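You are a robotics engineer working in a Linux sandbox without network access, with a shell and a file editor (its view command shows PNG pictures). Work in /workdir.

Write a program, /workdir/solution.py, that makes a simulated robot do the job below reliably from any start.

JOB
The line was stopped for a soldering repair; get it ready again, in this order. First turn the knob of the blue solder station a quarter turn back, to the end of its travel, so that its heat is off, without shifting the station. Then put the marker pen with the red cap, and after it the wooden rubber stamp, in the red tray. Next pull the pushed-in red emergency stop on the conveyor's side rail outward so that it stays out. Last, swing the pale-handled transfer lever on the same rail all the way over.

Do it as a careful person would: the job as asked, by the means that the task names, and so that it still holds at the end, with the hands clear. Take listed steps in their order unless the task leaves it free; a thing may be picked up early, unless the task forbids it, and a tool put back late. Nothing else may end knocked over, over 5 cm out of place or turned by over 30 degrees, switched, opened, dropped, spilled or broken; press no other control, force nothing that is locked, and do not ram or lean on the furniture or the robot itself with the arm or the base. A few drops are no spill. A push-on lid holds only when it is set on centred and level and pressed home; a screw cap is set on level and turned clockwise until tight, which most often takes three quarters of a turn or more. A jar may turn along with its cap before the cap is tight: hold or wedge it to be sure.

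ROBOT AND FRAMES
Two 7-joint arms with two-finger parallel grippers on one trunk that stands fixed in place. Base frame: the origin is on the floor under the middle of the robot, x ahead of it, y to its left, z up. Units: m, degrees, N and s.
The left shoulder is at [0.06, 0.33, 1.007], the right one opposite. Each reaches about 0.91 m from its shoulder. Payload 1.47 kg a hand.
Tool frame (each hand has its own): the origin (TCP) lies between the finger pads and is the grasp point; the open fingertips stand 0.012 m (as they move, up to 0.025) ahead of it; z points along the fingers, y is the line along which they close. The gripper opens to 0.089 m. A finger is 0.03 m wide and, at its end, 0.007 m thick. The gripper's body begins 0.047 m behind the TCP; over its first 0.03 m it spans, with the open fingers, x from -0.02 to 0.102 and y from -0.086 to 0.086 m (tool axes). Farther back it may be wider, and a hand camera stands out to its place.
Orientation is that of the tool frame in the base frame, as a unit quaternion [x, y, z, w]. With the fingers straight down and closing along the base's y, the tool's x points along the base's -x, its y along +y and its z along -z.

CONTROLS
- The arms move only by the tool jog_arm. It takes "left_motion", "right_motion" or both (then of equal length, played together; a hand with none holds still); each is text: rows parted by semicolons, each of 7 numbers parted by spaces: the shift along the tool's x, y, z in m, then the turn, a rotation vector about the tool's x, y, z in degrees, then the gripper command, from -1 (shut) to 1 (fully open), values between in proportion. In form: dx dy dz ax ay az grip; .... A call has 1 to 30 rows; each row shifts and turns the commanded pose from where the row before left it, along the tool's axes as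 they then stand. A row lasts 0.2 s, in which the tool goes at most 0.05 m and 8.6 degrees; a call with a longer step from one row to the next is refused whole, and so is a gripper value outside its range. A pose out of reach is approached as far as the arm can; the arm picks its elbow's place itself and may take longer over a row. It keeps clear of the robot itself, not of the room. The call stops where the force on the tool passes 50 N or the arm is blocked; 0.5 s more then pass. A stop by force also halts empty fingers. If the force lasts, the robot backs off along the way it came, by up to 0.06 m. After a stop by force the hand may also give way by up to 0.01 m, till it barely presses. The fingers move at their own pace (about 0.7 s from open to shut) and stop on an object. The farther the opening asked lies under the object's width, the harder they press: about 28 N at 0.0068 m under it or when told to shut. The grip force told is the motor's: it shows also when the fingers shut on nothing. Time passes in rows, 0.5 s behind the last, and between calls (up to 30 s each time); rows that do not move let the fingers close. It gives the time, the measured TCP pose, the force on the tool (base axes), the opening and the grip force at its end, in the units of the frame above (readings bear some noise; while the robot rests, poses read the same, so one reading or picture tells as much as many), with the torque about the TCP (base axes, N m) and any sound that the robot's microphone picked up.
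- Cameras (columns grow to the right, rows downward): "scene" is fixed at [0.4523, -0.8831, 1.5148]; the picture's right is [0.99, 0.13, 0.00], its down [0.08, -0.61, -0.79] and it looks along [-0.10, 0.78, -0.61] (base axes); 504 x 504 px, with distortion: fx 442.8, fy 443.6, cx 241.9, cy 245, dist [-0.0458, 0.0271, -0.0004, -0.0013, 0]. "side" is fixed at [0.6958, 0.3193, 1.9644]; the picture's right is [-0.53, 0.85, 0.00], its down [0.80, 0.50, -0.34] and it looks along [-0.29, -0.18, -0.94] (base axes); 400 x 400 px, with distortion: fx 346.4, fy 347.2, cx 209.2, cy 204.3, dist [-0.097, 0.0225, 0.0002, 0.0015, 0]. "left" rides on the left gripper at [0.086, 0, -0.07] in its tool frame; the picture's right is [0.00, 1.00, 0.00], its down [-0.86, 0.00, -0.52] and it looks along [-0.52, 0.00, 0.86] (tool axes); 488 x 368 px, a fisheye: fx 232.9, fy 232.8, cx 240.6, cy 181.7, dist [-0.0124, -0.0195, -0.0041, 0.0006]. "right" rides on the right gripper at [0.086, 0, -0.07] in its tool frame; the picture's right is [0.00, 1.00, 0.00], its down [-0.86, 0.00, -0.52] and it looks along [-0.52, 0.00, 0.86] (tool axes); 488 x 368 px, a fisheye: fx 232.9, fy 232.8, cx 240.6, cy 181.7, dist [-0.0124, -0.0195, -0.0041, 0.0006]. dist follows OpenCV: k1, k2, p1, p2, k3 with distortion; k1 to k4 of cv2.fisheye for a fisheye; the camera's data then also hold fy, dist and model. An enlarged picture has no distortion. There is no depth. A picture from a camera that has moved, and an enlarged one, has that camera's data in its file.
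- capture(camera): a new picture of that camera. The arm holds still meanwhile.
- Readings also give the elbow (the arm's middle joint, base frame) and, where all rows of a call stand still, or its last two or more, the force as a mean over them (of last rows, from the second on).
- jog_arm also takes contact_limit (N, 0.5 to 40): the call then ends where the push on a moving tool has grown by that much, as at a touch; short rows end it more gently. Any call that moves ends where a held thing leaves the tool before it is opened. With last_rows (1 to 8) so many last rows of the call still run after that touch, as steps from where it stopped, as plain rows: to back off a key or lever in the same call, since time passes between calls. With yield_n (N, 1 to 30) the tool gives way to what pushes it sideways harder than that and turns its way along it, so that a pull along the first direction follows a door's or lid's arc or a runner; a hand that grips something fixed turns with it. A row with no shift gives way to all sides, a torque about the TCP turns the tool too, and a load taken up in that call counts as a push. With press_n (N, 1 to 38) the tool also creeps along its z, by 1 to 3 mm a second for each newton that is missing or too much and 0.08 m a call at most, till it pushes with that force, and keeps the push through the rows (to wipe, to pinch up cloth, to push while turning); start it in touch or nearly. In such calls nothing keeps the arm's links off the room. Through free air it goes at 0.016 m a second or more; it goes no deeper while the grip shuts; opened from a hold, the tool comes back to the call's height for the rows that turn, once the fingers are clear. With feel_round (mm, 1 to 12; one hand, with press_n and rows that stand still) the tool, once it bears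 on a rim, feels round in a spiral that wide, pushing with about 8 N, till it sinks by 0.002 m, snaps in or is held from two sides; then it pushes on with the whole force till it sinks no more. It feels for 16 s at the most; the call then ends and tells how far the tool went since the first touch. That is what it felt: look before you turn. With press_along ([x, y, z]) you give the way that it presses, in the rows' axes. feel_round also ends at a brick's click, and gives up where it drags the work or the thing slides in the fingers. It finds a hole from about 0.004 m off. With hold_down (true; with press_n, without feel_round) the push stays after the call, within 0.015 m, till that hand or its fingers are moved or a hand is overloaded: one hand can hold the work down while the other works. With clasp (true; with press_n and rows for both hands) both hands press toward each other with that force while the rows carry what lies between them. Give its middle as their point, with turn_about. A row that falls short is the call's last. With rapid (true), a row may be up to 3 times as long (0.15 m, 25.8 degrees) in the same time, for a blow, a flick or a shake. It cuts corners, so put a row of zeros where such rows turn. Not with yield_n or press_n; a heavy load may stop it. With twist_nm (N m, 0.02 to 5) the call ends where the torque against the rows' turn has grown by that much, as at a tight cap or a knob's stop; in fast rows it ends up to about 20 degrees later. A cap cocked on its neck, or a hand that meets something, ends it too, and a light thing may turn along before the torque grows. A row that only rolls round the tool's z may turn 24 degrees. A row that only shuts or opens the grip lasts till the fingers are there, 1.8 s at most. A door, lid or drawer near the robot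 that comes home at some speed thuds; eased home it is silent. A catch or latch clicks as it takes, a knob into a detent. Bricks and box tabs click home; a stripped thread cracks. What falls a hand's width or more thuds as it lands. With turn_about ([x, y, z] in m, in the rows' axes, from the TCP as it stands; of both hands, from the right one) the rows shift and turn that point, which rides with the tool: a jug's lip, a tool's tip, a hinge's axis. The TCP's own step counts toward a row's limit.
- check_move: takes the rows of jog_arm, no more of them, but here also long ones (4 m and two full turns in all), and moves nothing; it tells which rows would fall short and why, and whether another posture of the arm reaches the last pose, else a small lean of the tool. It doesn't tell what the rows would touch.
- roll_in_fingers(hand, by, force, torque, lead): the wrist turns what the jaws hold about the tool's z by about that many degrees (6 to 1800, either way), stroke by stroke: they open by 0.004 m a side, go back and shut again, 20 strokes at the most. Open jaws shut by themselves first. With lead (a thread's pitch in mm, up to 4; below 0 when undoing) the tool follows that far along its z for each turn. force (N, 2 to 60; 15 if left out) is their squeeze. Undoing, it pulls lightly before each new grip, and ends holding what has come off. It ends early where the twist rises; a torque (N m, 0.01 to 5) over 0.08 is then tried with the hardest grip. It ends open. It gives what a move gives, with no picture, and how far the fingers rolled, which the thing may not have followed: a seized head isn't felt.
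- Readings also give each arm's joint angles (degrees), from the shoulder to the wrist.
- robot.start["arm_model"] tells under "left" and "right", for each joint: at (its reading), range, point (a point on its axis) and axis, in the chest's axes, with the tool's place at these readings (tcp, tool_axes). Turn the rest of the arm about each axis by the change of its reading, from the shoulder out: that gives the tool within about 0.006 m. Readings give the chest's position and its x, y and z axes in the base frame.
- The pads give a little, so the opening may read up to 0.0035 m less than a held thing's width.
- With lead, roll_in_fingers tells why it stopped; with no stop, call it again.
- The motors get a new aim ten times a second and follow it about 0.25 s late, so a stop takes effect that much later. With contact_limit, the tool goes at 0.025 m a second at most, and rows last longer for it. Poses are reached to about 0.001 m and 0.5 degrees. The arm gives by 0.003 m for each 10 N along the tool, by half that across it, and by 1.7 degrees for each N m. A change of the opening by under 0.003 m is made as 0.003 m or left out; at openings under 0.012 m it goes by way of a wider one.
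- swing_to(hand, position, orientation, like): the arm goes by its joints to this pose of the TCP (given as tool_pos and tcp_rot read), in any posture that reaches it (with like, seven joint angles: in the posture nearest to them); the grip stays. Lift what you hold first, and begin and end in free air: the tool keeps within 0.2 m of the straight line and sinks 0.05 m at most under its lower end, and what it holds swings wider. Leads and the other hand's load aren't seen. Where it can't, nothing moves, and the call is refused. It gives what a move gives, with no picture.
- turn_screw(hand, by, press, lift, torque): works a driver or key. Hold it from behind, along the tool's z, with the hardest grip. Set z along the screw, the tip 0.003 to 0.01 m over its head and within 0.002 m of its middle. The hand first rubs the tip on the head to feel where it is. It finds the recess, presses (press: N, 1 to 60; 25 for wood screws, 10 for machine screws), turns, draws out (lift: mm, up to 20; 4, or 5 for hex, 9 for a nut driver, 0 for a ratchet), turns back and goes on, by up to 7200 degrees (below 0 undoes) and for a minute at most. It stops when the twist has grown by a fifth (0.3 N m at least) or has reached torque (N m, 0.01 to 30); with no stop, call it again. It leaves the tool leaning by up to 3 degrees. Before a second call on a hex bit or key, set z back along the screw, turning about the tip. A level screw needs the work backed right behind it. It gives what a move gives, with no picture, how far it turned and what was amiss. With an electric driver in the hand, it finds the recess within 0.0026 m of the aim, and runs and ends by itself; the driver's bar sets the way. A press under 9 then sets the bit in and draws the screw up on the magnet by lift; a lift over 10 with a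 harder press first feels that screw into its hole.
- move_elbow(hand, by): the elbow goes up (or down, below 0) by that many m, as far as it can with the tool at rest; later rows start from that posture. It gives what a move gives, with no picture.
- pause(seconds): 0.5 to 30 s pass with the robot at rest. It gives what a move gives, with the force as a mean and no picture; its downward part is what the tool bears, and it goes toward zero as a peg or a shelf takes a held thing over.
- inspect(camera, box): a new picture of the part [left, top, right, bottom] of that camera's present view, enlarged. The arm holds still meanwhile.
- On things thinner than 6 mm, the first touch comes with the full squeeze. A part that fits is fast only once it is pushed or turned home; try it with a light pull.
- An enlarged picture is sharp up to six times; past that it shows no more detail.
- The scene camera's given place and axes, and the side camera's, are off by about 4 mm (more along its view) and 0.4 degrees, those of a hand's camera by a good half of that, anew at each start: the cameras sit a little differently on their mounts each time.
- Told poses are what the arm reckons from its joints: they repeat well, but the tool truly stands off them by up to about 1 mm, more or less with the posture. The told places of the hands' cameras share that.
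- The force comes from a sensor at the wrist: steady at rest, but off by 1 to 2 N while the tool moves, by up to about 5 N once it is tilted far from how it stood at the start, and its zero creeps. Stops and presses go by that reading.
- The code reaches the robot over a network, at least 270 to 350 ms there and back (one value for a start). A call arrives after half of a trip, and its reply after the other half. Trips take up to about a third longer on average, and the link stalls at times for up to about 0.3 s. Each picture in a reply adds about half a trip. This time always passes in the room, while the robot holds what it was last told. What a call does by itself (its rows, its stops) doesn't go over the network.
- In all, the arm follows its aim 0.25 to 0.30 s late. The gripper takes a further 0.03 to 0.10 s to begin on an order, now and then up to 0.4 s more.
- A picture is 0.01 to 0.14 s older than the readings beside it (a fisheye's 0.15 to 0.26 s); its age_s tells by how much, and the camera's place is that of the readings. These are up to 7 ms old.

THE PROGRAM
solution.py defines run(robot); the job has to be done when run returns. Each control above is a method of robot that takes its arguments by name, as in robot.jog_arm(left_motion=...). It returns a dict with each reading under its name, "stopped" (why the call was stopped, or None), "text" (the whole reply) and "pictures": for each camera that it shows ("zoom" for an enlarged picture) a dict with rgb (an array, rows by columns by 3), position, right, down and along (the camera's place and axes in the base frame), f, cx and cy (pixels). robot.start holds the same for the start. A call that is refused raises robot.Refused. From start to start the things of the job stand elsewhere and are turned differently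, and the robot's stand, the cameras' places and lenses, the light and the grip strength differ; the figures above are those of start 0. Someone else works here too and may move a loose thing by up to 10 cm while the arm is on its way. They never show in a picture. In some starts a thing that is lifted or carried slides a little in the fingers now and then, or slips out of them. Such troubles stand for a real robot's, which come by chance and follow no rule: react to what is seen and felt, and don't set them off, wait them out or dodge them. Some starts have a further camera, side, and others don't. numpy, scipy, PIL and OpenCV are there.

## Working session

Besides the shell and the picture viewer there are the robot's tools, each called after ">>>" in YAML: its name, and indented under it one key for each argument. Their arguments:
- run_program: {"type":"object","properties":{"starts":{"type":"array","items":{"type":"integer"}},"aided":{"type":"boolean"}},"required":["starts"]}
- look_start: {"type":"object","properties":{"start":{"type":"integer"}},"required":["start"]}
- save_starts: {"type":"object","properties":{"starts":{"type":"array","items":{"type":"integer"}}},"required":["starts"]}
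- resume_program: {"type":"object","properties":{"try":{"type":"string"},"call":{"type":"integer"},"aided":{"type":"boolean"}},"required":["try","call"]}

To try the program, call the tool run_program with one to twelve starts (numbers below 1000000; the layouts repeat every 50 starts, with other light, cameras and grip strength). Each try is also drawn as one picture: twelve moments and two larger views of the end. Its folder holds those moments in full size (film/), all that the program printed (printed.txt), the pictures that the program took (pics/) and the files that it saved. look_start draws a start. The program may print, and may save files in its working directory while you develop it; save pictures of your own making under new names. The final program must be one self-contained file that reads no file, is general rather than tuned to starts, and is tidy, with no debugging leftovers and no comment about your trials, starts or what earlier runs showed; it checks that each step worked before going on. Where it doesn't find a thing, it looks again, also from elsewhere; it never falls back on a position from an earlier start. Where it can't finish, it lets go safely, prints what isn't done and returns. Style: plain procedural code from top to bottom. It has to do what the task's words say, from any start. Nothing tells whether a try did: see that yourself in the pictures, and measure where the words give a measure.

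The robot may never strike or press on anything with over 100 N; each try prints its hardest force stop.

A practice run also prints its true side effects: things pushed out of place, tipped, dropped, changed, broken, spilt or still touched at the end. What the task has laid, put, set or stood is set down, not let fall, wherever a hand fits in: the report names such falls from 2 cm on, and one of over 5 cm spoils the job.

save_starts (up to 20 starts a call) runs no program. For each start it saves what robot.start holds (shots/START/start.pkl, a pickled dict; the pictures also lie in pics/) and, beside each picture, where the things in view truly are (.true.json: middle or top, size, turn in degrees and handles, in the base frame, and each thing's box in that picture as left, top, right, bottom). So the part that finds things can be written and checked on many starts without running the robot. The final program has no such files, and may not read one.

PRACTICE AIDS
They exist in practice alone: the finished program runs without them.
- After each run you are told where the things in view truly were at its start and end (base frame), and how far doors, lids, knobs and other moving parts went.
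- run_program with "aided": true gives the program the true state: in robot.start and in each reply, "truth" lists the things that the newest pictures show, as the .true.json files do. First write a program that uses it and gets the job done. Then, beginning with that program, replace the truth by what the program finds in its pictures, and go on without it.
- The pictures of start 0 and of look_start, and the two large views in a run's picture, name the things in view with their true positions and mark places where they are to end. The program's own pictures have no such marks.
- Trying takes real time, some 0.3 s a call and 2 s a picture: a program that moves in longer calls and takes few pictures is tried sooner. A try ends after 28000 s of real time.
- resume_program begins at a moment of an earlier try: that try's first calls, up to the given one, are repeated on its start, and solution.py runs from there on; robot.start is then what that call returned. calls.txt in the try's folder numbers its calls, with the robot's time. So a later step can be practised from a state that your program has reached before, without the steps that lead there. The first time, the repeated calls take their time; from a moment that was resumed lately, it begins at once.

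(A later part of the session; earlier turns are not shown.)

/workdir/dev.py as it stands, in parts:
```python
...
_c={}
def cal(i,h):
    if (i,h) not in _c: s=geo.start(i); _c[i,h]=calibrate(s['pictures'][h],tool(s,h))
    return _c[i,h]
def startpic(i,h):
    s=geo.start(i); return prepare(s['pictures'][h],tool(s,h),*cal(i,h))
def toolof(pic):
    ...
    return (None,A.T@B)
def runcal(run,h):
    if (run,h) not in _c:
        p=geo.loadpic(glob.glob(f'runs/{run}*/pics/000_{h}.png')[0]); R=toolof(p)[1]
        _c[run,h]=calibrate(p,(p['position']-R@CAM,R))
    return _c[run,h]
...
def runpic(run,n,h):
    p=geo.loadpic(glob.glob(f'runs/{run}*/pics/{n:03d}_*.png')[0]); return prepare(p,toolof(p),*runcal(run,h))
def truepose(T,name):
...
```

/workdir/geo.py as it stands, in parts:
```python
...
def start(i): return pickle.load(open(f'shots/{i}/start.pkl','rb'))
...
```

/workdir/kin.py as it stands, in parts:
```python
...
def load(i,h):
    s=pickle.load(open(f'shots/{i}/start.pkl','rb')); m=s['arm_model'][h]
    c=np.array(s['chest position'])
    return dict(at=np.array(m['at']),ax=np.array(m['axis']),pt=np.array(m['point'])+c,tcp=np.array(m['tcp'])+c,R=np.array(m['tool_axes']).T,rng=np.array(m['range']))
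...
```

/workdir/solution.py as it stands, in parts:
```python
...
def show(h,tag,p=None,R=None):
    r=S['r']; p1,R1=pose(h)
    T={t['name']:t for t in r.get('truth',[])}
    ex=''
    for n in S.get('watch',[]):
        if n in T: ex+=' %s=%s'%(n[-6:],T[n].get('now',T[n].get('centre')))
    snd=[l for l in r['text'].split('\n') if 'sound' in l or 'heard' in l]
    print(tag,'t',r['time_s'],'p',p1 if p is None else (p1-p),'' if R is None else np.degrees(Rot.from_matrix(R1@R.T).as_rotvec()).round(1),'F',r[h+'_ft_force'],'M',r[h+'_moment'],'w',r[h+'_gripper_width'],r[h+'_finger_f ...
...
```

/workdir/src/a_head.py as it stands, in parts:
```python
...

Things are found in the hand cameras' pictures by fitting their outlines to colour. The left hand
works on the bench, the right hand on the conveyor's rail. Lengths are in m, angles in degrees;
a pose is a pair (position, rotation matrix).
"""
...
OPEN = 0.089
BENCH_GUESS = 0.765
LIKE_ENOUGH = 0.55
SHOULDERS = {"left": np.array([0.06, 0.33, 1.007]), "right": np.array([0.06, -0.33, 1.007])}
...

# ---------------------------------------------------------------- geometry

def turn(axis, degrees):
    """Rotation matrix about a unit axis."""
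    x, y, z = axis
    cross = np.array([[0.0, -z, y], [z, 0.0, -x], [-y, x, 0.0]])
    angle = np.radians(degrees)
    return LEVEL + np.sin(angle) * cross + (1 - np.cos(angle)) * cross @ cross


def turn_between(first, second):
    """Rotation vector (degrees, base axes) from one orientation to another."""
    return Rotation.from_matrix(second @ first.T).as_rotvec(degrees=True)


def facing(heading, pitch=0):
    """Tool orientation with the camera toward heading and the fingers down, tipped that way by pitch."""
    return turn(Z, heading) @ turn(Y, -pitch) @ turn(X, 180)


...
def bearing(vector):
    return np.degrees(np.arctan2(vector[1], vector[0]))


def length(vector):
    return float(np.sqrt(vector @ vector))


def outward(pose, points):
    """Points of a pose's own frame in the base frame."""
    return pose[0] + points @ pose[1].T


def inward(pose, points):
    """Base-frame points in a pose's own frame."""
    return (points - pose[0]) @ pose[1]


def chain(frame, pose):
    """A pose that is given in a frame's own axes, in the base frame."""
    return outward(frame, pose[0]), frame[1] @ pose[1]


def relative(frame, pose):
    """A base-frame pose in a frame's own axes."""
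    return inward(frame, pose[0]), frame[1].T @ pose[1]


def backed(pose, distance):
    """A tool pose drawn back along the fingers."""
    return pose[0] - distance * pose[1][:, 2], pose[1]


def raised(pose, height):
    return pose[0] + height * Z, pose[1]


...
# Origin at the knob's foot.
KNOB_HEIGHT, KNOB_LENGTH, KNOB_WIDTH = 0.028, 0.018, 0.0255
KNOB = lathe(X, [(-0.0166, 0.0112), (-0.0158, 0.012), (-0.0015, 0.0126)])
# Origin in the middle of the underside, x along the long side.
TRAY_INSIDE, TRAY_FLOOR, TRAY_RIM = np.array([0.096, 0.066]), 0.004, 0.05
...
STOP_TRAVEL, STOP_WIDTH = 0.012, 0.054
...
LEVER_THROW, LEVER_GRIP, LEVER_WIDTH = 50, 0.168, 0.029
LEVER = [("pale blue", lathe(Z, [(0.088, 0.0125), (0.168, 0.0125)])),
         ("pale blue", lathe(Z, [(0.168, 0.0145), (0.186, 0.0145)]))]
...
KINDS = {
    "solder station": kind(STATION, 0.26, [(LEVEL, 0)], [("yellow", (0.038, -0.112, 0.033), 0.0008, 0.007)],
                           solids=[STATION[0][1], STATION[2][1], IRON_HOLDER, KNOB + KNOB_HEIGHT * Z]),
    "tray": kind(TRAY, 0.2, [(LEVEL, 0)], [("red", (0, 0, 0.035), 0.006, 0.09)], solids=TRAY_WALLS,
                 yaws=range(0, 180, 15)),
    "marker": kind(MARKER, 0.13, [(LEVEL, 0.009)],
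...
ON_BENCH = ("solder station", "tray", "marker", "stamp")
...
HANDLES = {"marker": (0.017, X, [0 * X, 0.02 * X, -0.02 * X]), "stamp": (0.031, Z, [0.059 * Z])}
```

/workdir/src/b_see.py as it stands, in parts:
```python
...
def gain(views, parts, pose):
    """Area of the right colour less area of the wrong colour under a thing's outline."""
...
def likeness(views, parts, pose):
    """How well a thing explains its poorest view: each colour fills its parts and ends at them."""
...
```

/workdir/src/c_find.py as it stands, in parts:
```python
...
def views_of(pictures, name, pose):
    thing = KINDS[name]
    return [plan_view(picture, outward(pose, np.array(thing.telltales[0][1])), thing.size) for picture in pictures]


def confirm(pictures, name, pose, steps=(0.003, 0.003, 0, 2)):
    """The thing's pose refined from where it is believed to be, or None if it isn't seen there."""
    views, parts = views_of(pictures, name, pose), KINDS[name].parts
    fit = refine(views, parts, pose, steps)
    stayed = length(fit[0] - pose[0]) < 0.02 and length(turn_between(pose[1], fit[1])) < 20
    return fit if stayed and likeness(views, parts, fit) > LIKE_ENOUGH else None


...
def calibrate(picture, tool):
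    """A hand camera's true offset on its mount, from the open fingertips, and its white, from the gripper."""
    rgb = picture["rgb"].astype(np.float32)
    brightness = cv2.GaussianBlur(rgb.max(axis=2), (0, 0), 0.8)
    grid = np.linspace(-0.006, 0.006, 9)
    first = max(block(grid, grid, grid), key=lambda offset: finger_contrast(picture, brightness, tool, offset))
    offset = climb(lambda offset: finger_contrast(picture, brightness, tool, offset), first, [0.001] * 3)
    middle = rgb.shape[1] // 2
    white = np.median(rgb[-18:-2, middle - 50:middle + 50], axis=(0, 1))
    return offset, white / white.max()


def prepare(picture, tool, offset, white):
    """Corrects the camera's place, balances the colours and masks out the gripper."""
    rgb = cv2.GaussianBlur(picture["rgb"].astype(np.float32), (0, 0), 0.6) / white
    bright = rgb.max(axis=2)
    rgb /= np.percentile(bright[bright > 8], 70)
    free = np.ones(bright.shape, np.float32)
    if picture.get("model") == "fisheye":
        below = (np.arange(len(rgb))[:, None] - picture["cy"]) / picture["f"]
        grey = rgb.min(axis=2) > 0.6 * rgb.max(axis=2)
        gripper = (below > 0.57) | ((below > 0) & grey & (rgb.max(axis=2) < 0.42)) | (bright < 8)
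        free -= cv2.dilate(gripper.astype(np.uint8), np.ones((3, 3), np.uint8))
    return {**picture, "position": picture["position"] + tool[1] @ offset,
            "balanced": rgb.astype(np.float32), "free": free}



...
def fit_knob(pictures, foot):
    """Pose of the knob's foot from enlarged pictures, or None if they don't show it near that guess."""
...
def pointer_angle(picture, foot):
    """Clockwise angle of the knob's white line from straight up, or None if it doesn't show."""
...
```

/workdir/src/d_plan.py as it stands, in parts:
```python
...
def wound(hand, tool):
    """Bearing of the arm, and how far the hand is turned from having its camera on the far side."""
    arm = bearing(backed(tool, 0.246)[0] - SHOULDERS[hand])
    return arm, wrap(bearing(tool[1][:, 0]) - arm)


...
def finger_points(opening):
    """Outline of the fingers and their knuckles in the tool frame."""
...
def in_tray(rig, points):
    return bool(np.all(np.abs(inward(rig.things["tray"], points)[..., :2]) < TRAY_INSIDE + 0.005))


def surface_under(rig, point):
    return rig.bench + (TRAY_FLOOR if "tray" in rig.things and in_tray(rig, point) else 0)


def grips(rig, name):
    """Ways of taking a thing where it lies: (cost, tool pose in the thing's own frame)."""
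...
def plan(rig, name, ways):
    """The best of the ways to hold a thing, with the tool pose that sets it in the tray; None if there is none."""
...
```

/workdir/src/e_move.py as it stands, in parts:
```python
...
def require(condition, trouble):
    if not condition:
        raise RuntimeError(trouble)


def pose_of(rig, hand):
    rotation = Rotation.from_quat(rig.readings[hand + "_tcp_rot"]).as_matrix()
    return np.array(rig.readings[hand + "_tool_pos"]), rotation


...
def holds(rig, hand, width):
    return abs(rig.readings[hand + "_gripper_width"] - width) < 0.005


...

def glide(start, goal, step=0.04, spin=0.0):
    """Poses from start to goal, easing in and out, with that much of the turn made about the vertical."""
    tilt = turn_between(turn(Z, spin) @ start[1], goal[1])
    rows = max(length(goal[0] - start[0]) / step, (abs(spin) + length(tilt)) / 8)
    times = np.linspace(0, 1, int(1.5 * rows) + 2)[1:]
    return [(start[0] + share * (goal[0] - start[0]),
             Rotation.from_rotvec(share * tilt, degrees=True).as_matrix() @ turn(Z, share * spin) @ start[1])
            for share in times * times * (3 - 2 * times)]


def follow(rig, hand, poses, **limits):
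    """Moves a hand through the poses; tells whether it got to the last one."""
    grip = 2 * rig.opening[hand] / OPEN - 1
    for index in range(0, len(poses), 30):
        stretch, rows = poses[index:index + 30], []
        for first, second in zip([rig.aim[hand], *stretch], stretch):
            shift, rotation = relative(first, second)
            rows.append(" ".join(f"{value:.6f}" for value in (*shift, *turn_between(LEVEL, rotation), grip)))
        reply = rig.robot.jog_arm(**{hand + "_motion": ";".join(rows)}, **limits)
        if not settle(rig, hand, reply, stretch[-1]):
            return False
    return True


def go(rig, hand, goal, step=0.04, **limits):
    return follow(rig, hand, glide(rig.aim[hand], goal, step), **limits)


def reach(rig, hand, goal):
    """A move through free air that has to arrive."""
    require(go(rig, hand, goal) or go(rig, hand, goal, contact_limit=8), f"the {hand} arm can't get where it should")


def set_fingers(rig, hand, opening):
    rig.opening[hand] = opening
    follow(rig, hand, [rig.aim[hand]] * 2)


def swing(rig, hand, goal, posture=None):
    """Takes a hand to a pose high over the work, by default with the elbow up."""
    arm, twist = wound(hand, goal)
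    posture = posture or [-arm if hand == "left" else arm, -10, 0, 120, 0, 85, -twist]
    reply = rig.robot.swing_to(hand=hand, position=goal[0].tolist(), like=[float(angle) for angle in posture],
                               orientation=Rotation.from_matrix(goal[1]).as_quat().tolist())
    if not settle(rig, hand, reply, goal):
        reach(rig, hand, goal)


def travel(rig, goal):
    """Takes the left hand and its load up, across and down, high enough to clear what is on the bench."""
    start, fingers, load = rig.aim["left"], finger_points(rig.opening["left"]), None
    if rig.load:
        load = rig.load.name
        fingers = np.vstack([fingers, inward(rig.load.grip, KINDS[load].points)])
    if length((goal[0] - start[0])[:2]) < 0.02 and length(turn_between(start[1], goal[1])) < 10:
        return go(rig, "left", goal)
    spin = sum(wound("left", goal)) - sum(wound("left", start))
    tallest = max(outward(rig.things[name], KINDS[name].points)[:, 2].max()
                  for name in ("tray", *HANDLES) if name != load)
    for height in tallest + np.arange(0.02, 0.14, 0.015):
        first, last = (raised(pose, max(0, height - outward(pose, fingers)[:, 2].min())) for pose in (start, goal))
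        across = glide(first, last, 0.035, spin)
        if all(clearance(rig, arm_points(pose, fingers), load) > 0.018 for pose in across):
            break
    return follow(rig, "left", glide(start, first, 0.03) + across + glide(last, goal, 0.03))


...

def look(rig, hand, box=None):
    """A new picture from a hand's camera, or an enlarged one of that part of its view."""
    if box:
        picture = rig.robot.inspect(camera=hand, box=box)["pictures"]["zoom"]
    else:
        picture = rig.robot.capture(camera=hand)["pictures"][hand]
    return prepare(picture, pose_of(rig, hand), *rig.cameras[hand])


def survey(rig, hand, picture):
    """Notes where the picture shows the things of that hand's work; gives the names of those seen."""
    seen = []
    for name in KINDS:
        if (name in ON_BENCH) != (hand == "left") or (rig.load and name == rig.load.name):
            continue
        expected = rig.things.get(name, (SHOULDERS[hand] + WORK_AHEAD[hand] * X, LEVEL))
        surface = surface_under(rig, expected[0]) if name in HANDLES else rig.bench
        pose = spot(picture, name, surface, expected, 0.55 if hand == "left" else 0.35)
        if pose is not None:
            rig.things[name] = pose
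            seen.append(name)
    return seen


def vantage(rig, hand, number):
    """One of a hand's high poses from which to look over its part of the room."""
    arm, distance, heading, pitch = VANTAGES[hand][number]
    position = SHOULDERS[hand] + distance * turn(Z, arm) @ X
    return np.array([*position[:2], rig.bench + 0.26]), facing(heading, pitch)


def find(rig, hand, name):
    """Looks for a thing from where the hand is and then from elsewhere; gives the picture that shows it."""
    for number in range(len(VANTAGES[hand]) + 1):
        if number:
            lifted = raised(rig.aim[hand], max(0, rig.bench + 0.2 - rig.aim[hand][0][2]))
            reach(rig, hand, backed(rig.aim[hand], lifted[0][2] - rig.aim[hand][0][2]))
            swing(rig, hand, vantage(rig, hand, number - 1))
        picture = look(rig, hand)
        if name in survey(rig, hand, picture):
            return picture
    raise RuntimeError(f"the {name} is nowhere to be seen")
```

```bash
cd /workdir && python - <<'E'
from dev import *
for i in range(0,20,2):
    s=geo.start(i)
    for h in ('left','right'):
        p=s['pictures'][h]; t=tool(s,h); print(i,h,inward(t,p['position']).round(4),(t[1].T@p['along']).round(3),p['f'],p['cx'],p['cy'],p['rgb'].shape,end=' | ')
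    print()
s=open('/workdir/src/e_move.py').read()
a=s.index('def glide'); b=s.index('def follow')
s=s[:a]+'''def eased(steps):
    """Shares of a move, row by row, easing in and out and at no time faster than that many even steps."""
    times = np.linspace(0, 1, int(1.5 * steps) + 2)[1:]
    return times * times * (3 - 2 * times)


def glide(start, goal, step=0.04, spin=0.0):
    """Poses from start to goal, with spin degrees of the turn made about the vertical."""
    tilt = turn_between(turn(Z, spin) @ start[1], goal[1])
    return [(start[0] + share * (goal[0] - start[0]),
             Rotation.from_rotvec(share * tilt, degrees=True).as_matrix() @ turn(Z, share * spin) @ start[1])
            for share in eased(max(length(goal[0] - start[0]) / step, (abs(spin) + length(tilt)) / 8))]


'''+s[b:]
s=s.replace('''    if length((goal[0] - start[0])[:2]) < 0.02 and length(turn_between(start[1], goal[1])) < 10:
        return go(rig, "left", goal)
''','')
s=s.replace('''def swing(rig, hand, goal, posture=None):
    """Takes a hand to a pose high over the work, by default with the elbow up."""
''','''def withdraw(rig, hand, height):
    """Draws a hand back along its fingers till it is that high over the bench."""
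    position, rotation = rig.aim[hand]
    if position[2] < rig.bench + height - 0.005:
        reach(rig, hand, backed(rig.aim[hand], (position[2] - rig.bench - height) / rotation[2, 2]))


def swing(rig, hand, goal, posture=None):
    """Takes a hand to a pose high over the work, by default with the elbow up."""
    withdraw(rig, hand, 0.2)
''')
s=s.replace('''            lifted = raised(rig.aim[hand], max(0, rig.bench + 0.2 - rig.aim[hand][0][2]))
            reach(rig, hand, backed(rig.aim[hand], lifted[0][2] - rig.aim[hand][0][2]))
''','')
open('/workdir/src/e_move.py','w').write(s)
E
cat > src/f_tasks.py <<'E'


# ---------------------------------------------------------------- the heat knob

def knob_hand(foot, roll, back=0.0):
    """Tool pose that holds the knob from above, rolled clockwise about the knob's axis."""
    rolled = (foot[0], foot[1] @ turn(X, roll))
    return backed(chain(rolled, (np.array([-0.025, 0, 0.0143]), facing(180, -15))), back)


def knob_view(rig, foot, roll):
    reach(rig, "left", knob_hand(foot, roll, 0.05))
    return look(rig, "left", enlarged=True)


def study_knob(rig):
    """The knob's foot and its angle from off, measured in two close views."""
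    for _ in range(4):
        foot = raised(rig.things["solder station"], KNOB_HEIGHT)
        swing(rig, "left", knob_hand(foot, 0, 0.17), KNOB_POSTURE)
        find(rig, "left", "solder station")
        foot = raised(rig.things["solder station"], KNOB_HEIGHT)
        if length(knob_hand(foot, 0, 0.17)[0] - rig.aim["left"][0]) > 0.03:
            continue
        pictures = [knob_view(rig, foot, roll) for roll in (-22, 22)]
        foot = fit_knob(pictures, foot)
        angles = [pointer_angle(picture, foot) for picture in pictures] if foot else [None]
        if None not in angles and abs(angles[0] - angles[1]) < 8:
            return foot, np.mean(angles)
    raise RuntimeError("the knob can't be made out")


def turn_knob(rig, foot, amount):
    """Turns the knob anticlockwise in strokes, and ends with the fingers open round it."""
    strokes = int(np.ceil(amount / 48))
    half = amount / strokes / 2
    stroke = [knob_hand(foot, half * (1 - 2 * share)) for share in eased(2 * half / 6)]
    rig.opening["left"] = KNOB_WIDTH + 0.011
    reach(rig, "left", knob_hand(foot, half, 0.04))
    ready = go(rig, "left", knob_hand(foot, half), 0.006, contact_limit=4)
    for number in range(strokes):
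        if not ready or (number and not follow(rig, "left", [*stroke[-2::-1], knob_hand(foot, half)])):
            return
        set_fingers(rig, "left", KNOB_WIDTH - 0.0055)
        ready = holds(rig, "left", KNOB_WIDTH) and follow(rig, "left", stroke)
        set_fingers(rig, "left", KNOB_WIDTH + 0.01)


def switch_heat_off(rig):
    for _ in range(3):
        foot, angle = study_knob(rig)
        rig.bench = foot[0][2] - KNOB_HEIGHT
        if abs(angle) > KNOB_OFF:
            turn_knob(rig, foot, angle % 360 + 3)
            reach(rig, "left", backed(rig.aim["left"], 0.05))
            picture = look(rig, "left", enlarged=True)
            foot = fit_knob([picture], foot)
            angle = pointer_angle(picture, foot) if foot else None
        rig.opening["left"] = OPEN
        if angle is not None and abs(angle) <= KNOB_OFF:
            return
    raise RuntimeError("the knob doesn't go to its end")


# ---------------------------------------------------------------- the marker and the stamp

def choose(rig, name, ways):
    choice = plan(rig, name, ways)
    require(choice, f"the hand has no way to bring the {name} into the tray")
    return choice


def pick(rig, name):
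    """Closes the left hand on a thing, looking again from over it and from close by; tells whether it holds it."""
    width = HANDLES[name][0]
    rig.opening["left"] = width + 0.024
    grip = choose(rig, name, grips(rig, name))[0]
    travel(rig, backed(chain(rig.things[name], grip), 0.13))
    find(rig, "left", name)
    grip = choose(rig, name, grips(rig, name))[0]
    if not travel(rig, backed(chain(rig.things[name], grip), 0.05)):
        return False
    pose = confirm([look(rig, "left")], name, rig.things[name])
    if pose is None:
        return False
    rig.things[name], tool = pose, chain(pose, grip)
    way_in = glide(rig.aim["left"], backed(tool, 0.04), 0.008) + glide(backed(tool, 0.04), tool, 0.006)
    if not follow(rig, "left", way_in, contact_limit=4):
        if length(rig.aim["left"][0] - tool[0]) > 0.007:
            return False
        go(rig, "left", raised(rig.aim["left"], 0.002))
    set_fingers(rig, "left", 0)
    if holds(rig, "left", width):
        rig.load = SimpleNamespace(name=name, grip=relative(pose, rig.aim["left"]))
    return rig.load is not None


def lower(rig, tool):
    """Lowers the load till it rests; tells whether that is about where the tool pose has it."""
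    if go(rig, "left", raised(tool, 0.008), 0.006, contact_limit=3):
        fingers = outward(tool, finger_points(HANDLES[rig.load.name][0] + 0.013))
        room = fingers[:, 2].min() - surface_under(rig, tool[0])
        go(rig, "left", raised(tool, -min(0.006, room)), 0.002, contact_limit=3)
    return rig.aim["left"][0][2] - tool[0][2] < 0.012


def let_go(rig, name):
    """Opens the left hand and draws it back to where it sees what it held."""
    if rig.load:
        rig.things[name] = chain(rig.aim["left"], relative(rig.load.grip, (np.zeros(3), LEVEL)))
    rig.load = None
    if rig.opening["left"] < HANDLES[name][0]:
        set_fingers(rig, "left", HANDLES[name][0] + 0.013)
    withdraw(rig, "left", 0.15)


def deliver(rig, name):
    """Carries the load to the tray and lowers it onto the floor there, unless it slips out on the way."""
    width = HANDLES[name][0]
    for _ in range(5):
        tool = choose(rig, name, [(0, rig.load.grip)])[1]
        arrived = travel(rig, raised(tool, TRAY_RIM + 0.016))
        if not holds(rig, "left", width):
            return
        tray = confirm([look(rig, "left")], "tray", rig.things["tray"]) if arrived else None
        if tray is not None:
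            tool, rig.things["tray"] = chain(tray, relative(rig.things["tray"], tool)), tray
            if lower(rig, tool) or not holds(rig, "left", width):
                return
        withdraw(rig, "left", 0.17)
        find(rig, "left", "tray")
    raise RuntimeError(f"the {name} can't be set down in the tray")


def lies_in_tray(rig, name):
    return in_tray(rig, outward(rig.things[name], KINDS[name].points))


def put_in_tray(rig, name):
    for _ in range(7):
        if pick(rig, name):
            deliver(rig, name)
        let_go(rig, name)
        find(rig, "left", name)
        if lies_in_tray(rig, name):
            return
    raise RuntimeError(f"the {name} doesn't stay in the hand or in the tray")


def put_marker_in_tray(rig):
    swing(rig, "left", vantage(rig, "left", 0))
    seen = survey(rig, "left", look(rig, "left"))
    for name in ON_BENCH:
        if name not in seen and name not in rig.things:
            find(rig, "left", name)
    put_in_tray(rig, "marker")


def put_stamp_in_tray(rig):
    put_in_tray(rig, "stamp")
    swing(rig, "left", vantage(rig, "left", 2))


# ---------------------------------------------------------------- the emergency stop and the lever

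def rail_of(rig):
    """Direction of the rail from the stop toward the bench."""
    along = rig.things["emergency stop"][1][:, 0]
    return along * np.sign(along[1])


def stop_hand(rig):
    """Tool pose that holds the stop's cap across its width, leaning away from the lever."""
    return rig.things["emergency stop"][0] + 0.002 * Z, facing(bearing(-rail_of(rig)), -25)


def pull_stop(rig):
    name = "emergency stop"
    for _ in range(3):
        far = find(rig, "right", name)
        rig.opening["right"] = STOP_WIDTH + 0.021
        standoff = backed(stop_hand(rig), 0.07)
        reach(rig, "right", standoff)
        near = look(rig, "right")
        pose = confirm([far, near], name, rig.things[name], (0.003, 0.003, 0.004, 2))
        if pose is not None:
            rig.things[name] = pose
            tool = raised(stop_hand(rig), 0.004)
            reach(rig, "right", backed(tool, 0.035))
            if go(rig, "right", tool, 0.006, contact_limit=4):
                set_fingers(rig, "right", 0)
                if holds(rig, "right", STOP_WIDTH):
                    go(rig, "right", raised(tool, STOP_TRAVEL + 0.003), 0.004)
                set_fingers(rig, "right", STOP_WIDTH + 0.021)
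            reach(rig, "right", standoff)
            heights = [confirm([picture], name, pose, (0, 0, 0.004, 0)) for picture in (near, look(rig, "right"))]
            if None not in heights and heights[1][0][2] - heights[0][0][2] > STOP_TRAVEL - 0.003:
                return
        swing(rig, "right", vantage(rig, "right", 0))
    raise RuntimeError("the stop doesn't stay out")


def lever_at(rig, angle):
    """Pose of the lever when it is swung by an angle along the rail, away from the stop."""
    return rig.things["lever"][0], turn(np.cross(Z, rail_of(rig)), angle)


def lever_hand(rig, angle):
    """Tool pose that holds the end of the lever; the hand leans over with it, though not as far."""
    return outward(lever_at(rig, angle), LEVER_GRIP * Z), facing(bearing(-rail_of(rig)), 0.7 * angle)


def lever_angle(rig, picture):
    """How far over the picture shows the lever, or None if it doesn't show it."""
    views = views_of([picture], "lever", lever_at(rig, LEVER_THROW / 2))
    angle = max(range(-4, LEVER_THROW + 8), key=lambda angle: gain(views, LEVER, lever_at(rig, angle)))
    return angle if likeness(views, LEVER, lever_at(rig, angle)) > LIKE_ENOUGH else None


def swing_lever(rig):
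    withdraw(rig, "right", 0.2)
    rig.opening["right"] = LEVER_WIDTH + 0.03
    pose = None
    for _ in range(3):
        far = find(rig, "right", "lever")
        reach(rig, "right", backed(lever_hand(rig, 0), 0.09))
        pose = pose or confirm([far, look(rig, "right")], "lever", rig.things["lever"], (0.003, 0.003, 0.004, 0))
        if pose is not None:
            break
        swing(rig, "right", vantage(rig, "right", 2))
    require(pose, "the lever can't be made out")
    rig.things["lever"], angle = pose, 0
    for _ in range(3):
        reach(rig, "right", backed(lever_hand(rig, angle), 0.045))
        if go(rig, "right", lever_hand(rig, angle), 0.006, contact_limit=4):
            set_fingers(rig, "right", 0)
            if holds(rig, "right", LEVER_WIDTH):
                rest = LEVER_THROW - angle
                follow(rig, "right", [lever_hand(rig, angle + share * rest) for share in eased(abs(rest) / 4)])
            set_fingers(rig, "right", LEVER_WIDTH + 0.03)
        withdraw(rig, "right", 0.17)
        angle = lever_angle(rig, look(rig, "right"))
        require(angle is not None, "the lever can't be made out")
        if angle > LEVER_THROW - 4:
            withdraw(rig, "right", 0.22)
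            return
        reach(rig, "right", backed(lever_hand(rig, angle), 0.09))
    raise RuntimeError("the lever doesn't stay over")


# ---------------------------------------------------------------- the job

def set_up(robot):
    """Reads the start: the hands, their cameras and what these already show."""
    rig = SimpleNamespace(robot=robot, readings=dict(robot.start), aim={}, opening={}, cameras={}, things={},
                          bench=BENCH_GUESS, load=None)
    for hand in SHOULDERS:
        rig.aim[hand], rig.opening[hand] = pose_of(rig, hand), OPEN
        picture = robot.start["pictures"].get(hand) or robot.capture(camera=hand)["pictures"][hand]
        rig.cameras[hand] = calibrate(picture, rig.aim[hand])
        survey(rig, hand, prepare(picture, rig.aim[hand], rig.cameras[hand]))
    return rig


def stand_down(rig):
    """Sets down what is held, opens the hands and draws them clear."""
    if rig.load:
        go(rig, "left", raised(rig.aim["left"], rig.bench + 0.02 - rig.aim["left"][0][2]), 0.004, contact_limit=3)
    for hand in SHOULDERS:
        set_fingers(rig, hand, min(OPEN, rig.readings[hand + "_gripper_width"] + 0.015))
        withdraw(rig, hand, 0.2)


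def run(robot):
    steps = [("turn the heat off", switch_heat_off), ("put the marker in the tray", put_marker_in_tray),
             ("put the stamp in the tray", put_stamp_in_tray), ("pull the emergency stop out", pull_stop),
             ("swing the lever over", swing_lever)]
    rig = set_up(robot)
    try:
        swing(rig, "right", vantage(rig, "right", 0))
        if "solder station" not in rig.things:
            find(rig, "left", "solder station")
        while steps:
            steps[0][1](rig)
            print("Done:", steps.pop(0)[0])
    except (RuntimeError, robot.Refused) as trouble:
        print(f"Stopped: {trouble}. Not done:", "; ".join(title for title, _ in steps))
        try:
            stand_down(rig)
        except (RuntimeError, robot.Refused) as hindrance:
            print(f"The hands could not be drawn clear: {hindrance}")
E
python - <<'E'
s=open('/workdir/src/a_head.py').read()
s=s.replace("KNOB_HEIGHT, KNOB_LENGTH, KNOB_WIDTH = 0.028, 0.018, 0.0255\n","KNOB_HEIGHT, KNOB_LENGTH, KNOB_WIDTH, KNOB_OFF = 0.028, 0.018, 0.0255, 2.5\n")
s=s.replace("\n\n\n# ---------------------------------------------------------------- geometry","\n# With the elbow inward the left wrist has room to roll both ways at the knob.\nKNOB_POSTURE = [60, 50, -88, 145, 80, 58, 95]\n\n\n# ---------------------------------------------------------------- geometry")
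open('/workdir/src/a_head.py','w').write(s)
s=open('/workdir/src/c_find.py').read()
s=s.replace("    return offset, white / white.max()\n","    return SimpleNamespace(offset=offset, white=white / white.max(), middle=(picture[\"cx\"], picture[\"cy\"]))\n")
s=s.replace("def prepare(picture, tool, offset, white):","def prepare(picture, tool, camera):").replace("0.6) / white","0.6) / camera.white").replace("tool[1] @ offset","tool[1] @ camera.offset")
open('/workdir/src/c_find.py','w').write(s)
s=open('/workdir/src/e_move.py').read()
a=s.index('def look'); b=s.index('def survey')
s=s[:a]+'''def look(rig, hand, enlarged=False):
    """A new picture from a hand's camera, or an enlarged one of the middle of its view."""
    camera = rig.cameras[hand]
    if enlarged:
        box = [int(place) + side for side in (-70, 70) for place in camera.middle]
        picture = rig.robot.inspect(camera=hand, box=box)["pictures"]["zoom"]
    else:
        picture = rig.robot.capture(camera=hand)["pictures"][hand]
    return prepare(picture, pose_of(rig, hand), camera)


'''+s[b:]
open('/workdir/src/e_move.py','w').write(s)
s=open('/workdir/dev.py').read()
s=s.replace("*cal(i,h)","cal(i,h)").replace("*runcal(run,h)","runcal(run,h)").replace("[a-e]_","[a-f]_"); open('/workdir/dev.py','w').write(s)
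E
cat > debug_tail.py <<'E'


# ======== development logging only ========
import sys as _sys
np.set_printoptions(precision=4, suppress=True, linewidth=200)
_N = [0]
_TRUTH = {}
_NAMES = {"marker": "marker pen", "stamp": "rubber stamp", "tray": "red reject tray", "solder station": "solder station heat knob",
          "emergency stop": "emergency stop", "lever": "transfer lever"}


def _who():
    f, names = _sys._getframe(2), []
    while f and f.f_code.co_name != "run" and len(names) < 6:
        if f.f_code.co_name not in ("follow", "go", "<listcomp>", "wrapped", "<genexpr>"):
            names.append(f.f_code.co_name)
        f = f.f_back
    return "<".join(names[:3])


def _truth(reply):
    for t in reply.get("truth", []):
        _TRUTH[t["name"]] = t


def _state():
    out = []
    for n, t in _TRUTH.items():
        key = (t.get("centre", t.get("top")), t.get("yaw"), t.get("tilt"), t.get("now"))
        if _TRUTH_OLD.get(n) != key:
            _TRUTH_OLD[n] = key
            out.append("%s=%s" % (n.split()[-1], [k for k in key if k is not None]))
    return (" TRUTH " + " ".join(out)) if out else ""


_TRUTH_OLD = {}


class _Spy:
    def __init__(self, robot):
        self._robot, self.start, self.Refused = robot, robot.start, robot.Refused
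        _truth(robot.start)
        print(_state())

    def __getattr__(self, name):
        def call(**kw):
            _N[0] += 1
            try:
                r = getattr(self._robot, name)(**kw)
            except self.Refused as e:
                print(_N[0], name, "REFUSED", e, _who())
                raise
            _truth(r)
            h = kw.get("hand") or ("left" if "left_motion" in kw else "right" if "right_motion" in kw else None)
            if h and h + "_tool_pos" in r:
                rows = len(kw.get(h + "_motion", "").split(";"))
                print("%3d t%5.1f %s %s r%d %s p%s F%s w%.4f J%s%s%s%s" % (
                    _N[0], r["time_s"], h[0], name[:5], rows, _who(), r[h + "_tool_pos"], r[h + "_ft_force"], r[h + "_gripper_width"],
                    [round(a) for a in r[h + "_joint angles"]], " STOPPED " + str(r["stopped"]) if r["stopped"] else "",
                    "".join(" " + l for l in r["text"].split("\n") if l.startswith("heard")), _state()))
            else:
                print("%3d %s %s%s" % (_N[0], name, _who(), _state()))
            return r
        return call


def _err(name, pose):
    t = _TRUTH.get(_NAMES[name])
    if pose is None:
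        return "None"
    s = "%s yaw %.1f%s" % (pose[0], bearing(pose[1][:, 0]), "" if pose[1][2, 2] > 0.8 else " LYING")
    if t:
        s += " err %s" % ((pose[0] - np.array(t.get("pivot", t.get("centre", t.get("top")))))[:2] * 1000).round(1)
    return s


def _wrap(name, show):
    inner = globals()[name]

    def wrapped(*a, **k):
        r = inner(*a, **k)
        text = show(a, r)
        if text:
            print("      ", name, text)
        return r
    globals()[name] = wrapped


_wrap("spot", lambda a, r: "%s %s%s" % (a[1], _err(a[1], r), "" if r is None else " like %.2f" % likeness(views_of([a[0]], a[1], r), KINDS[a[1]].parts, r)))
_wrap("confirm", lambda a, r: "%s %s%s" % (a[1], _err(a[1], r), " like %.2f" % likeness(views_of(a[0], a[1], r or a[2]), KINDS[a[1]].parts, r or a[2])))
_wrap("fit_knob", lambda a, r: _err("solder station", r))
_wrap("pointer_angle", lambda a, r: str(r))
_wrap("lever_angle", lambda a, r: str(r))
_wrap("settle", lambda a, r: "" if r else "NOT ARRIVED by %s %s" % ((a[0].aim[a[1]][0] - a[3][0]) * 1000, turn_between(a[3][1], a[0].aim[a[1]][1]).round(1)))
_wrap("plan", lambda a, r: "None" if r is None else "tilt %.0f twist %.0f at %s in tray %s" % (
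    np.degrees(np.arccos(-r[1][1][2, 2])), wound("left", r[1])[1], r[1][0], inward(a[0].things["tray"], r[1][0])))
_run = run


def run(robot):
    _run(_Spy(robot))
E
cat > mk.sh <<'E'
#!/bin/sh
cd /workdir
cat src/*.py > solution.py
[ "$1" = final ] || cat debug_tail.py >> solution.py
python -c "import ast;ast.parse(open('solution.py').read())" && wc -l solution.py
E
chmod +x mk.sh; ./mk.sh; python -c "
import solution" && python -m pyflakes solution.py 2>&1 | head
```

```text
0 left [ 0.0855  0.0004 -0.0704] [-0.517 -0.001  0.856] 232.9 240.6 181.7 (368, 488, 3) | 0 right [ 0.0847  0.0006 -0.0703] [-0.516  0.     0.856] 232.9 240.6 181.7 (368, 488, 3) | 
2 left [ 0.0855  0.0009 -0.0708] [-0.515 -0.001  0.857] 232.9 240.6 181.7 (368, 488, 3) | 2 right [ 0.0847  0.0007 -0.0705] [-0.516 -0.     0.856] 232.9 240.6 181.7 (368, 488, 3) | 
4 left [ 0.0853  0.0003 -0.0705] [-0.517 -0.002  0.856] 232.9 240.6 181.7 (368, 488, 3) | 4 right [ 0.0852 -0.0011 -0.0701] [-0.518 -0.001  0.856] 232.9 240.6 181.7 (368, 488, 3) | 
6 left [ 0.0853  0.0006 -0.0703] [-0.517  0.001  0.856] 232.9 240.6 181.7 (368, 488, 3) | 6 right [ 0.0846  0.0003 -0.0706] [-0.517  0.     0.856] 232.9 240.6 181.7 (368, 488, 3) | 
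8 left [ 0.085  -0.0001 -0.0704] [-0.516 -0.     0.856] 232.9 240.6 181.7 (368, 488, 3) | 8 right [ 0.085  -0.0012 -0.0706] [-0.517 -0.     0.856] 232.9 240.6 181.7 (368, 488, 3) | 
10 left [ 0.0852  0.0001 -0.0706] [-0.514  0.001  0.858] 232.9 240.6 181.7 (368, 488, 3) | 10 right [ 0.0851 -0.0008 -0.0702] [-0.515 -0.     0.857] 232.9 240.6 181.7 (368, 488, 3) | 
12 left [ 0.086   0.0002 -0.0706] [-0.515  0.     0.857] 232.9 240.6 181.7 (368, 488, 3) | 12 right [ 0.0861  0.0009 -0.0705] [-0.515 -0.     0.857] 232.9 240.6 181.7 (368, 488, 3) | 
14 left [ 0.0854  0.0001 -0.0706] [-0.518  0.     0.855] 232.9 240.6 181.7 (368, 488, 3) | 14 right [ 0.0851 -0.0007 -0.0707] [-0.517  0.     0.856] 232.9 240.6 181.7 (368, 488, 3) | 
16 left [ 0.0859  0.0002 -0.0702] [-0.517  0.     0.856] 232.9 240.6 181.7 (368, 488, 3) | 16 right [ 0.0855  0.0008 -0.0705] [-0.517  0.     0.856] 232.9 240.6 181.7 (368, 488, 3) | 
18 left [ 0.086   0.     -0.0703] [-0.517  0.001  0.856] 232.9 240.6 181.7 (368, 488, 3) | 18 right [ 0.0865  0.0005 -0.0704] [-0.517  0.002  0.856] 232.9 240.6 181.7 (368, 488, 3) | 
1123 solution.py
python3.13: No module named pyflakes
```

>>> run_program:
  starts: [0,4]
  aided: true

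```text
start 0: the program ran to its end; ended at 186 s after 88 calls; force stops 2, the hardest at 50 N; side effects: transfer valve lever was not taken as far as it goes; picture: runs/006_start0/film.png
truly, at the start (base frame, m): solder station heat knob middle [0.48, 0.528, 0.793], turned to 90.0 degrees (shut 0.0, open 270.0); marker pen middle [0.534, 0.295, 0.774], turned 163.0 degrees; red reject tray top [0.807, 0.266, 0.769], turned 82.0 degrees; rubber stamp middle [0.484, 0.13, 0.803], turned 78.0 degrees; emergency stop middle [0.35, -0.43, 0.774], slid to 0.012 (shut 0.0, open 0.012); transfer lever middle [0.338, -0.21, 0.822], turned to 0.0 degrees (shut 0.0, open 50.0); solder station middle [0.562, 0.48, 0.833], turned -90.0 degrees
truly, at the end (base frame, m): solder station heat knob middle [0.48, 0.527, 0.793], turned to 0.0 degrees (shut 0.0, open 270.0); marker pen middle [0.811, 0.255, 0.777], turned 123.0 degrees; red reject tray top [0.809, 0.267, 0.769], turned 82.0 degrees; rubber stamp middle [0.77, 0.224, 0.807], turned 81.0 degrees; emergency stop middle [0.35, -0.43, 0.78], slid to 0.006 (shut 0.0, open 0.012); transfer lever middle [0.338, -0.21, 0.822], turned to 0.0 degrees (shut 0.0, open 50.0); solder station middle [0.562, 0.48, 0.833], turned -90.0 degrees; red reject tray middle [0.809, 0.267, 0.79], turned 82.0 degrees; small axial fan middle [0.62, 0.87, 0.843], turned 110.0 degrees
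truly, parts that move: solder station heat knob turns from 0 (shut) to 270 (open) degrees: 90 at the start, -0 to 90 on the way, 0 at the end; emergency stop slides from 0 (shut) to 12 (open) mm: 12 at the start, 6 to 12 on the way, 6 at the end; transfer lever turns from 0 (shut) to 50 (open) degrees: 0 at the start, 0 to 0 on the way, 0 at the end; fan impeller turns from 0 (shut) to 360 (open) degrees: -0 at the start, -0 to -0 on the way, -0 at the end
3, -11, -10, 129, 17, 80, 42]
 74 t160.2 r swing r1 swing<pull_stop p[0.3305, -0.5195, 1.0236] F[0.1, 0.0, 0.0] w0.0751 J[-36, -29, 1, 135, 1, 74, 55]
 75 capture look<find<pull_stop
       spot emergency stop [ 0.3537 -0.426   0.7835] yaw 90.0 err [3.7 4. ] like 0.99
       spot lever [ 0.3409 -0.2086  0.6985] yaw 25.5 err [2.9 1.4] like 0.81
 76 t163.3 r jog_a r8 reach<pull_stop p[0.3536, -0.4553, 0.8487] F[-0.3, -0.1, 1.0] w0.0751 J[-30, -7, -5, 146, 23, 58, 40]
 77 capture look<pull_stop
       confirm emergency stop [ 0.3552 -0.423   0.7695] yaw 87.5 err [5.2 7. ] like 0.70
 78 t165.2 r jog_a r2 reach<pull_stop p[0.3544, -0.4378, 0.8071] F[-0.4, -0.2, 0.5] w0.0751 J[-28, -2, -4, 150, 28, 50, 38]
 79 t167.9 r jog_a r9 pull_stop p[0.3551, -0.4226, 0.7757] F[-0.4, -0.2, 0.9] w0.0751 J[-27, 2, -3, 151, 33, 44, 35]
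 80 t174.0 r jog_a r2 set_fingers<pull_stop p[0.3514, -0.423, 0.7745] F[-6.8, -2.8, 0.3] w0.0577 J[-27, 2, -3, 152, 34, 43, 34] TRUTH stop=[[0.35, -0.43, 0.777], 0.0094]
 81 t176.0 r jog_a r6 pull_stop p[0.3519, -0.4224, 0.7776] F[-0.3, -0.1, 1.3] w0.0673 J[-26, 2, -3, 151, 32, 44, 36] STOPPED stopped in row 6 (right hand): the force on the tool passed its limit at 50 N (the readings are from after the stop); the commanded pose is now the measured one TRUTH stop=[[0.35, -0.43, 0.78], 0.0061]
       settle NOT ARRIVED by [ -3.297    0.5523 -12.8688] [0.  0.7 1.4]
 82 t177.5 r jog_a r2 set_fingers<pull_stop p[0.3515, -0.4217, 0.7775] F[-0.4, -0.1, 0.8] w0.0744 J[-26, 2, -3, 152, 32, 44, 36] TRUTH stop=[[0.35, -0.43, 0.78], 0.006]
 83 t179.0 r jog_a r3 reach<pull_stop p[0.3524, -0.4557, 0.8494] F[-0.2, -0.1, 0.5] w0.0744 J[-30, -7, -6, 146, 23, 58, 40]
 84 capture look<pull_stop
       confirm emergency stop [ 0.3552 -0.423   0.756 ] yaw 87.5 err [5.2 7. ] like 0.80
       confirm emergency stop [ 0.3552 -0.423   0.754 ] yaw 87.5 err [5.2 7. ] like 0.76
 85 t181.5 r jog_a r5 reach<withdraw<swing p[0.3525, -0.5091, 0.9636] F[-0.1, -0.1, 0.9] w0.0744 J[-33, -11, -10, 129, 17, 79, 42]
 86 t183.0 r swing r1 swing<pull_stop p[0.3304, -0.5192, 1.0237] F[0.2, 0.2, 0.0] w0.0744 J[-36, -29, 1, 135, 0, 74, 55]
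Stopped: the stop doesn't stay out. Not done: pull the emergency stop out; swing the lever over
 87 t184.5 l jog_a r2 set_fingers<stand_down p[0.5908, 0.4726, 1.0233] F[-0.5, -0.1, -0.1] w0.0588 J[-14, 3, -1, 109, 0, 53, -1]
 88 t186.1 r jog_a r2 set_fingers<stand_down p[0.3306, -0.5193, 1.0235] F[0.2, 0.1, -0.1] w0.0884 J[-36, -29, 1, 135, 0, 74, 55]

start 4: the program ran to its end; ended at 241 s after 107 calls; force stops 0; side effects: transfer valve lever was not taken as far as it goes; picture: runs/006_start4/film.png
truly, at the start (base frame, m): solder station heat knob middle [0.38, 0.578, 0.793], turned to 90.0 degrees (shut 0.0, open 270.0); marker pen middle [0.364, 0.096, 0.774], turned 153.0 degrees; red reject tray top [0.679, 0.22, 0.769], turned -29.0 degrees; rubber stamp middle [0.574, 0.063, 0.803], turned -104.0 degrees; emergency stop middle [0.25, -0.38, 0.774], slid to 0.012 (shut 0.0, open 0.012); transfer lever middle [0.238, -0.16, 0.822], turned to 0.0 degrees (shut 0.0, open 50.0); red reject tray middle [0.679, 0.22, 0.79], turned -29.0 degrees; solder station middle [0.462, 0.53, 0.833], turned -90.0 degrees
truly, at the end (base frame, m): solder station heat knob middle [0.38, 0.577, 0.793], turned to 0.0 degrees (shut 0.0, open 270.0); marker pen middle [0.364, 0.096, 0.774], turned 153.0 degrees; red reject tray top [0.679, 0.22, 0.769], turned -29.0 degrees; rubber stamp middle [0.574, 0.063, 0.803], turned -104.0 degrees; emergency stop middle [0.25, -0.38, 0.774], slid to 0.012 (shut 0.0, open 0.012); transfer lever middle [0.238, -0.16, 0.822], turned to 0.0 degrees (shut 0.0, open 50.0); red reject tray middle [0.679, 0.22, 0.79], turned -29.0 degrees; solder station middle [0.462, 0.529, 0.833], turned -90.0 degrees
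truly, parts that move: solder station heat knob turns from 0 (shut) to 270 (open) degrees: 90 at the start, -0 to 90.1 on the way, 0 at the end; emergency stop slides from 0 (shut) to 12 (open) mm: 12 at the start, 12 to 12 on the way, 12 at the end; transfer lever turns from 0 (shut) to 50 (open) degrees: 0 at the start, 0 to 0 on the way, 0 at the end; fan impeller turns from 0 (shut) to 360 (open) degrees: -0 at the start, -0 to -0 on the way, -0 at the end
l jog_a r28 travel<pick<put_in_tray p[0.2892, -0.252, 0.9225] F[-0.1, -0.1, 0.0] w0.0407 J[49, 36, 28, 79, -17, 70, -24] TRUTH tray=[[0.679, 0.22, 0.769], -29.0]
 95 capture look<find<pick
       spot solder station None
       spot tray None
       spot marker None
       spot stamp None
 96 t221.0 l jog_a r2 reach<withdraw<swing p[0.2888, -0.2509, 0.9656] F[-0.2, -0.1, 0.0] w0.0407 J[49, 34, 28, 74, -16, 76, -25]
 97 t222.8 l swing r1 swing<find<pick p[0.6467, 0.206, 1.0254] F[0.4, 0.4, 0.6] w0.0407 J[9, 9, 3, 103, 0, 48, 0] TRUTH tray=[[0.679, 0.22, 0.79], -29.0, 0]
 98 capture look<find<pick
       spot solder station None
       spot tray [0.6804 0.2192 0.7656] yaw 151.0 err [ 1.4 -0.8] like 0.99
       spot marker [ 0.2872 -0.2572  0.7746] yaw -103.0 err [ -76.8 -353.2] like 0.92
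       spot stamp [0.5758 0.0613 0.7656] yaw 76.0 err [ 1.8 -1.7] like 0.94
       plan tilt 0 twist -38 at [0.6753 0.208  0.7961] in tray [-0.001   0.0122  0.0305]
 99 t230.7 l jog_a r30 travel<pick<put_in_tray p[0.287, -0.2574, 0.8422] F[-0.1, -0.1, -0.1] w0.0407 J[50, 41, 26, 83, -19, 60, -23] TRUTH tray=[[0.679, 0.22, 0.769], -29.0]
100 capture look<pick<put_in_tray
       confirm marker None like 0.01
101 t232.8 l jog_a r3 reach<withdraw<let_go p[0.2866, -0.2574, 0.9163] F[-0.1, -0.1, 0.0] w0.0407 J[50, 37, 27, 78, -17, 69, -25]
102 capture look<find<put_in_tray
       spot solder station None
       spot tray None
       spot marker None
       spot stamp None
103 t235.1 l jog_a r2 reach<withdraw<swing p[0.2867, -0.2576, 0.9653] F[0.1, 0.2, -0.4] w0.0407 J[50, 35, 28, 72, -16, 77, -26]
104 t236.9 l swing r1 swing<find<put_in_tray p[0.647, 0.2055, 1.0258] F[0.1, 0.3, 0.6] w0.0407 J[10, 9, 2, 103, 0, 48, 0] TRUTH tray=[[0.679, 0.22, 0.79], -29.0, 0]
105 capture look<find<put_in_tray
       spot solder station None
       spot tray [0.6802 0.22   0.7656] yaw 151.0 err [ 1.2 -0. ] like 0.99
       spot marker [ 0.2878 -0.2538  0.7746] yaw -101.5 err [ -76.2 -349.8] like 0.93
       spot stamp [0.5756 0.0626 0.7656] yaw 76.0 err [ 1.6 -0.4] like 0.94
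Stopped: the marker doesn't stay in the hand or in the tray. Not done: put the marker in the tray; put the stamp in the tray; pull the emergency stop out; swing the lever over
106 t239.4 l jog_a r2 set_fingers<stand_down p[0.6467, 0.2051, 1.0253] F[-0.1, -0.2, 0.1] w0.0561 J[10, 9, 2, 103, -1, 48, 1]
107 t240.7 r jog_a r2 set_fingers<stand_down p[0.3305, -0.5194, 1.0249] F[0.2, 0.3, -0.1] w0.0888 J[-36, -29, 0, 135, 0, 74, 55]
```

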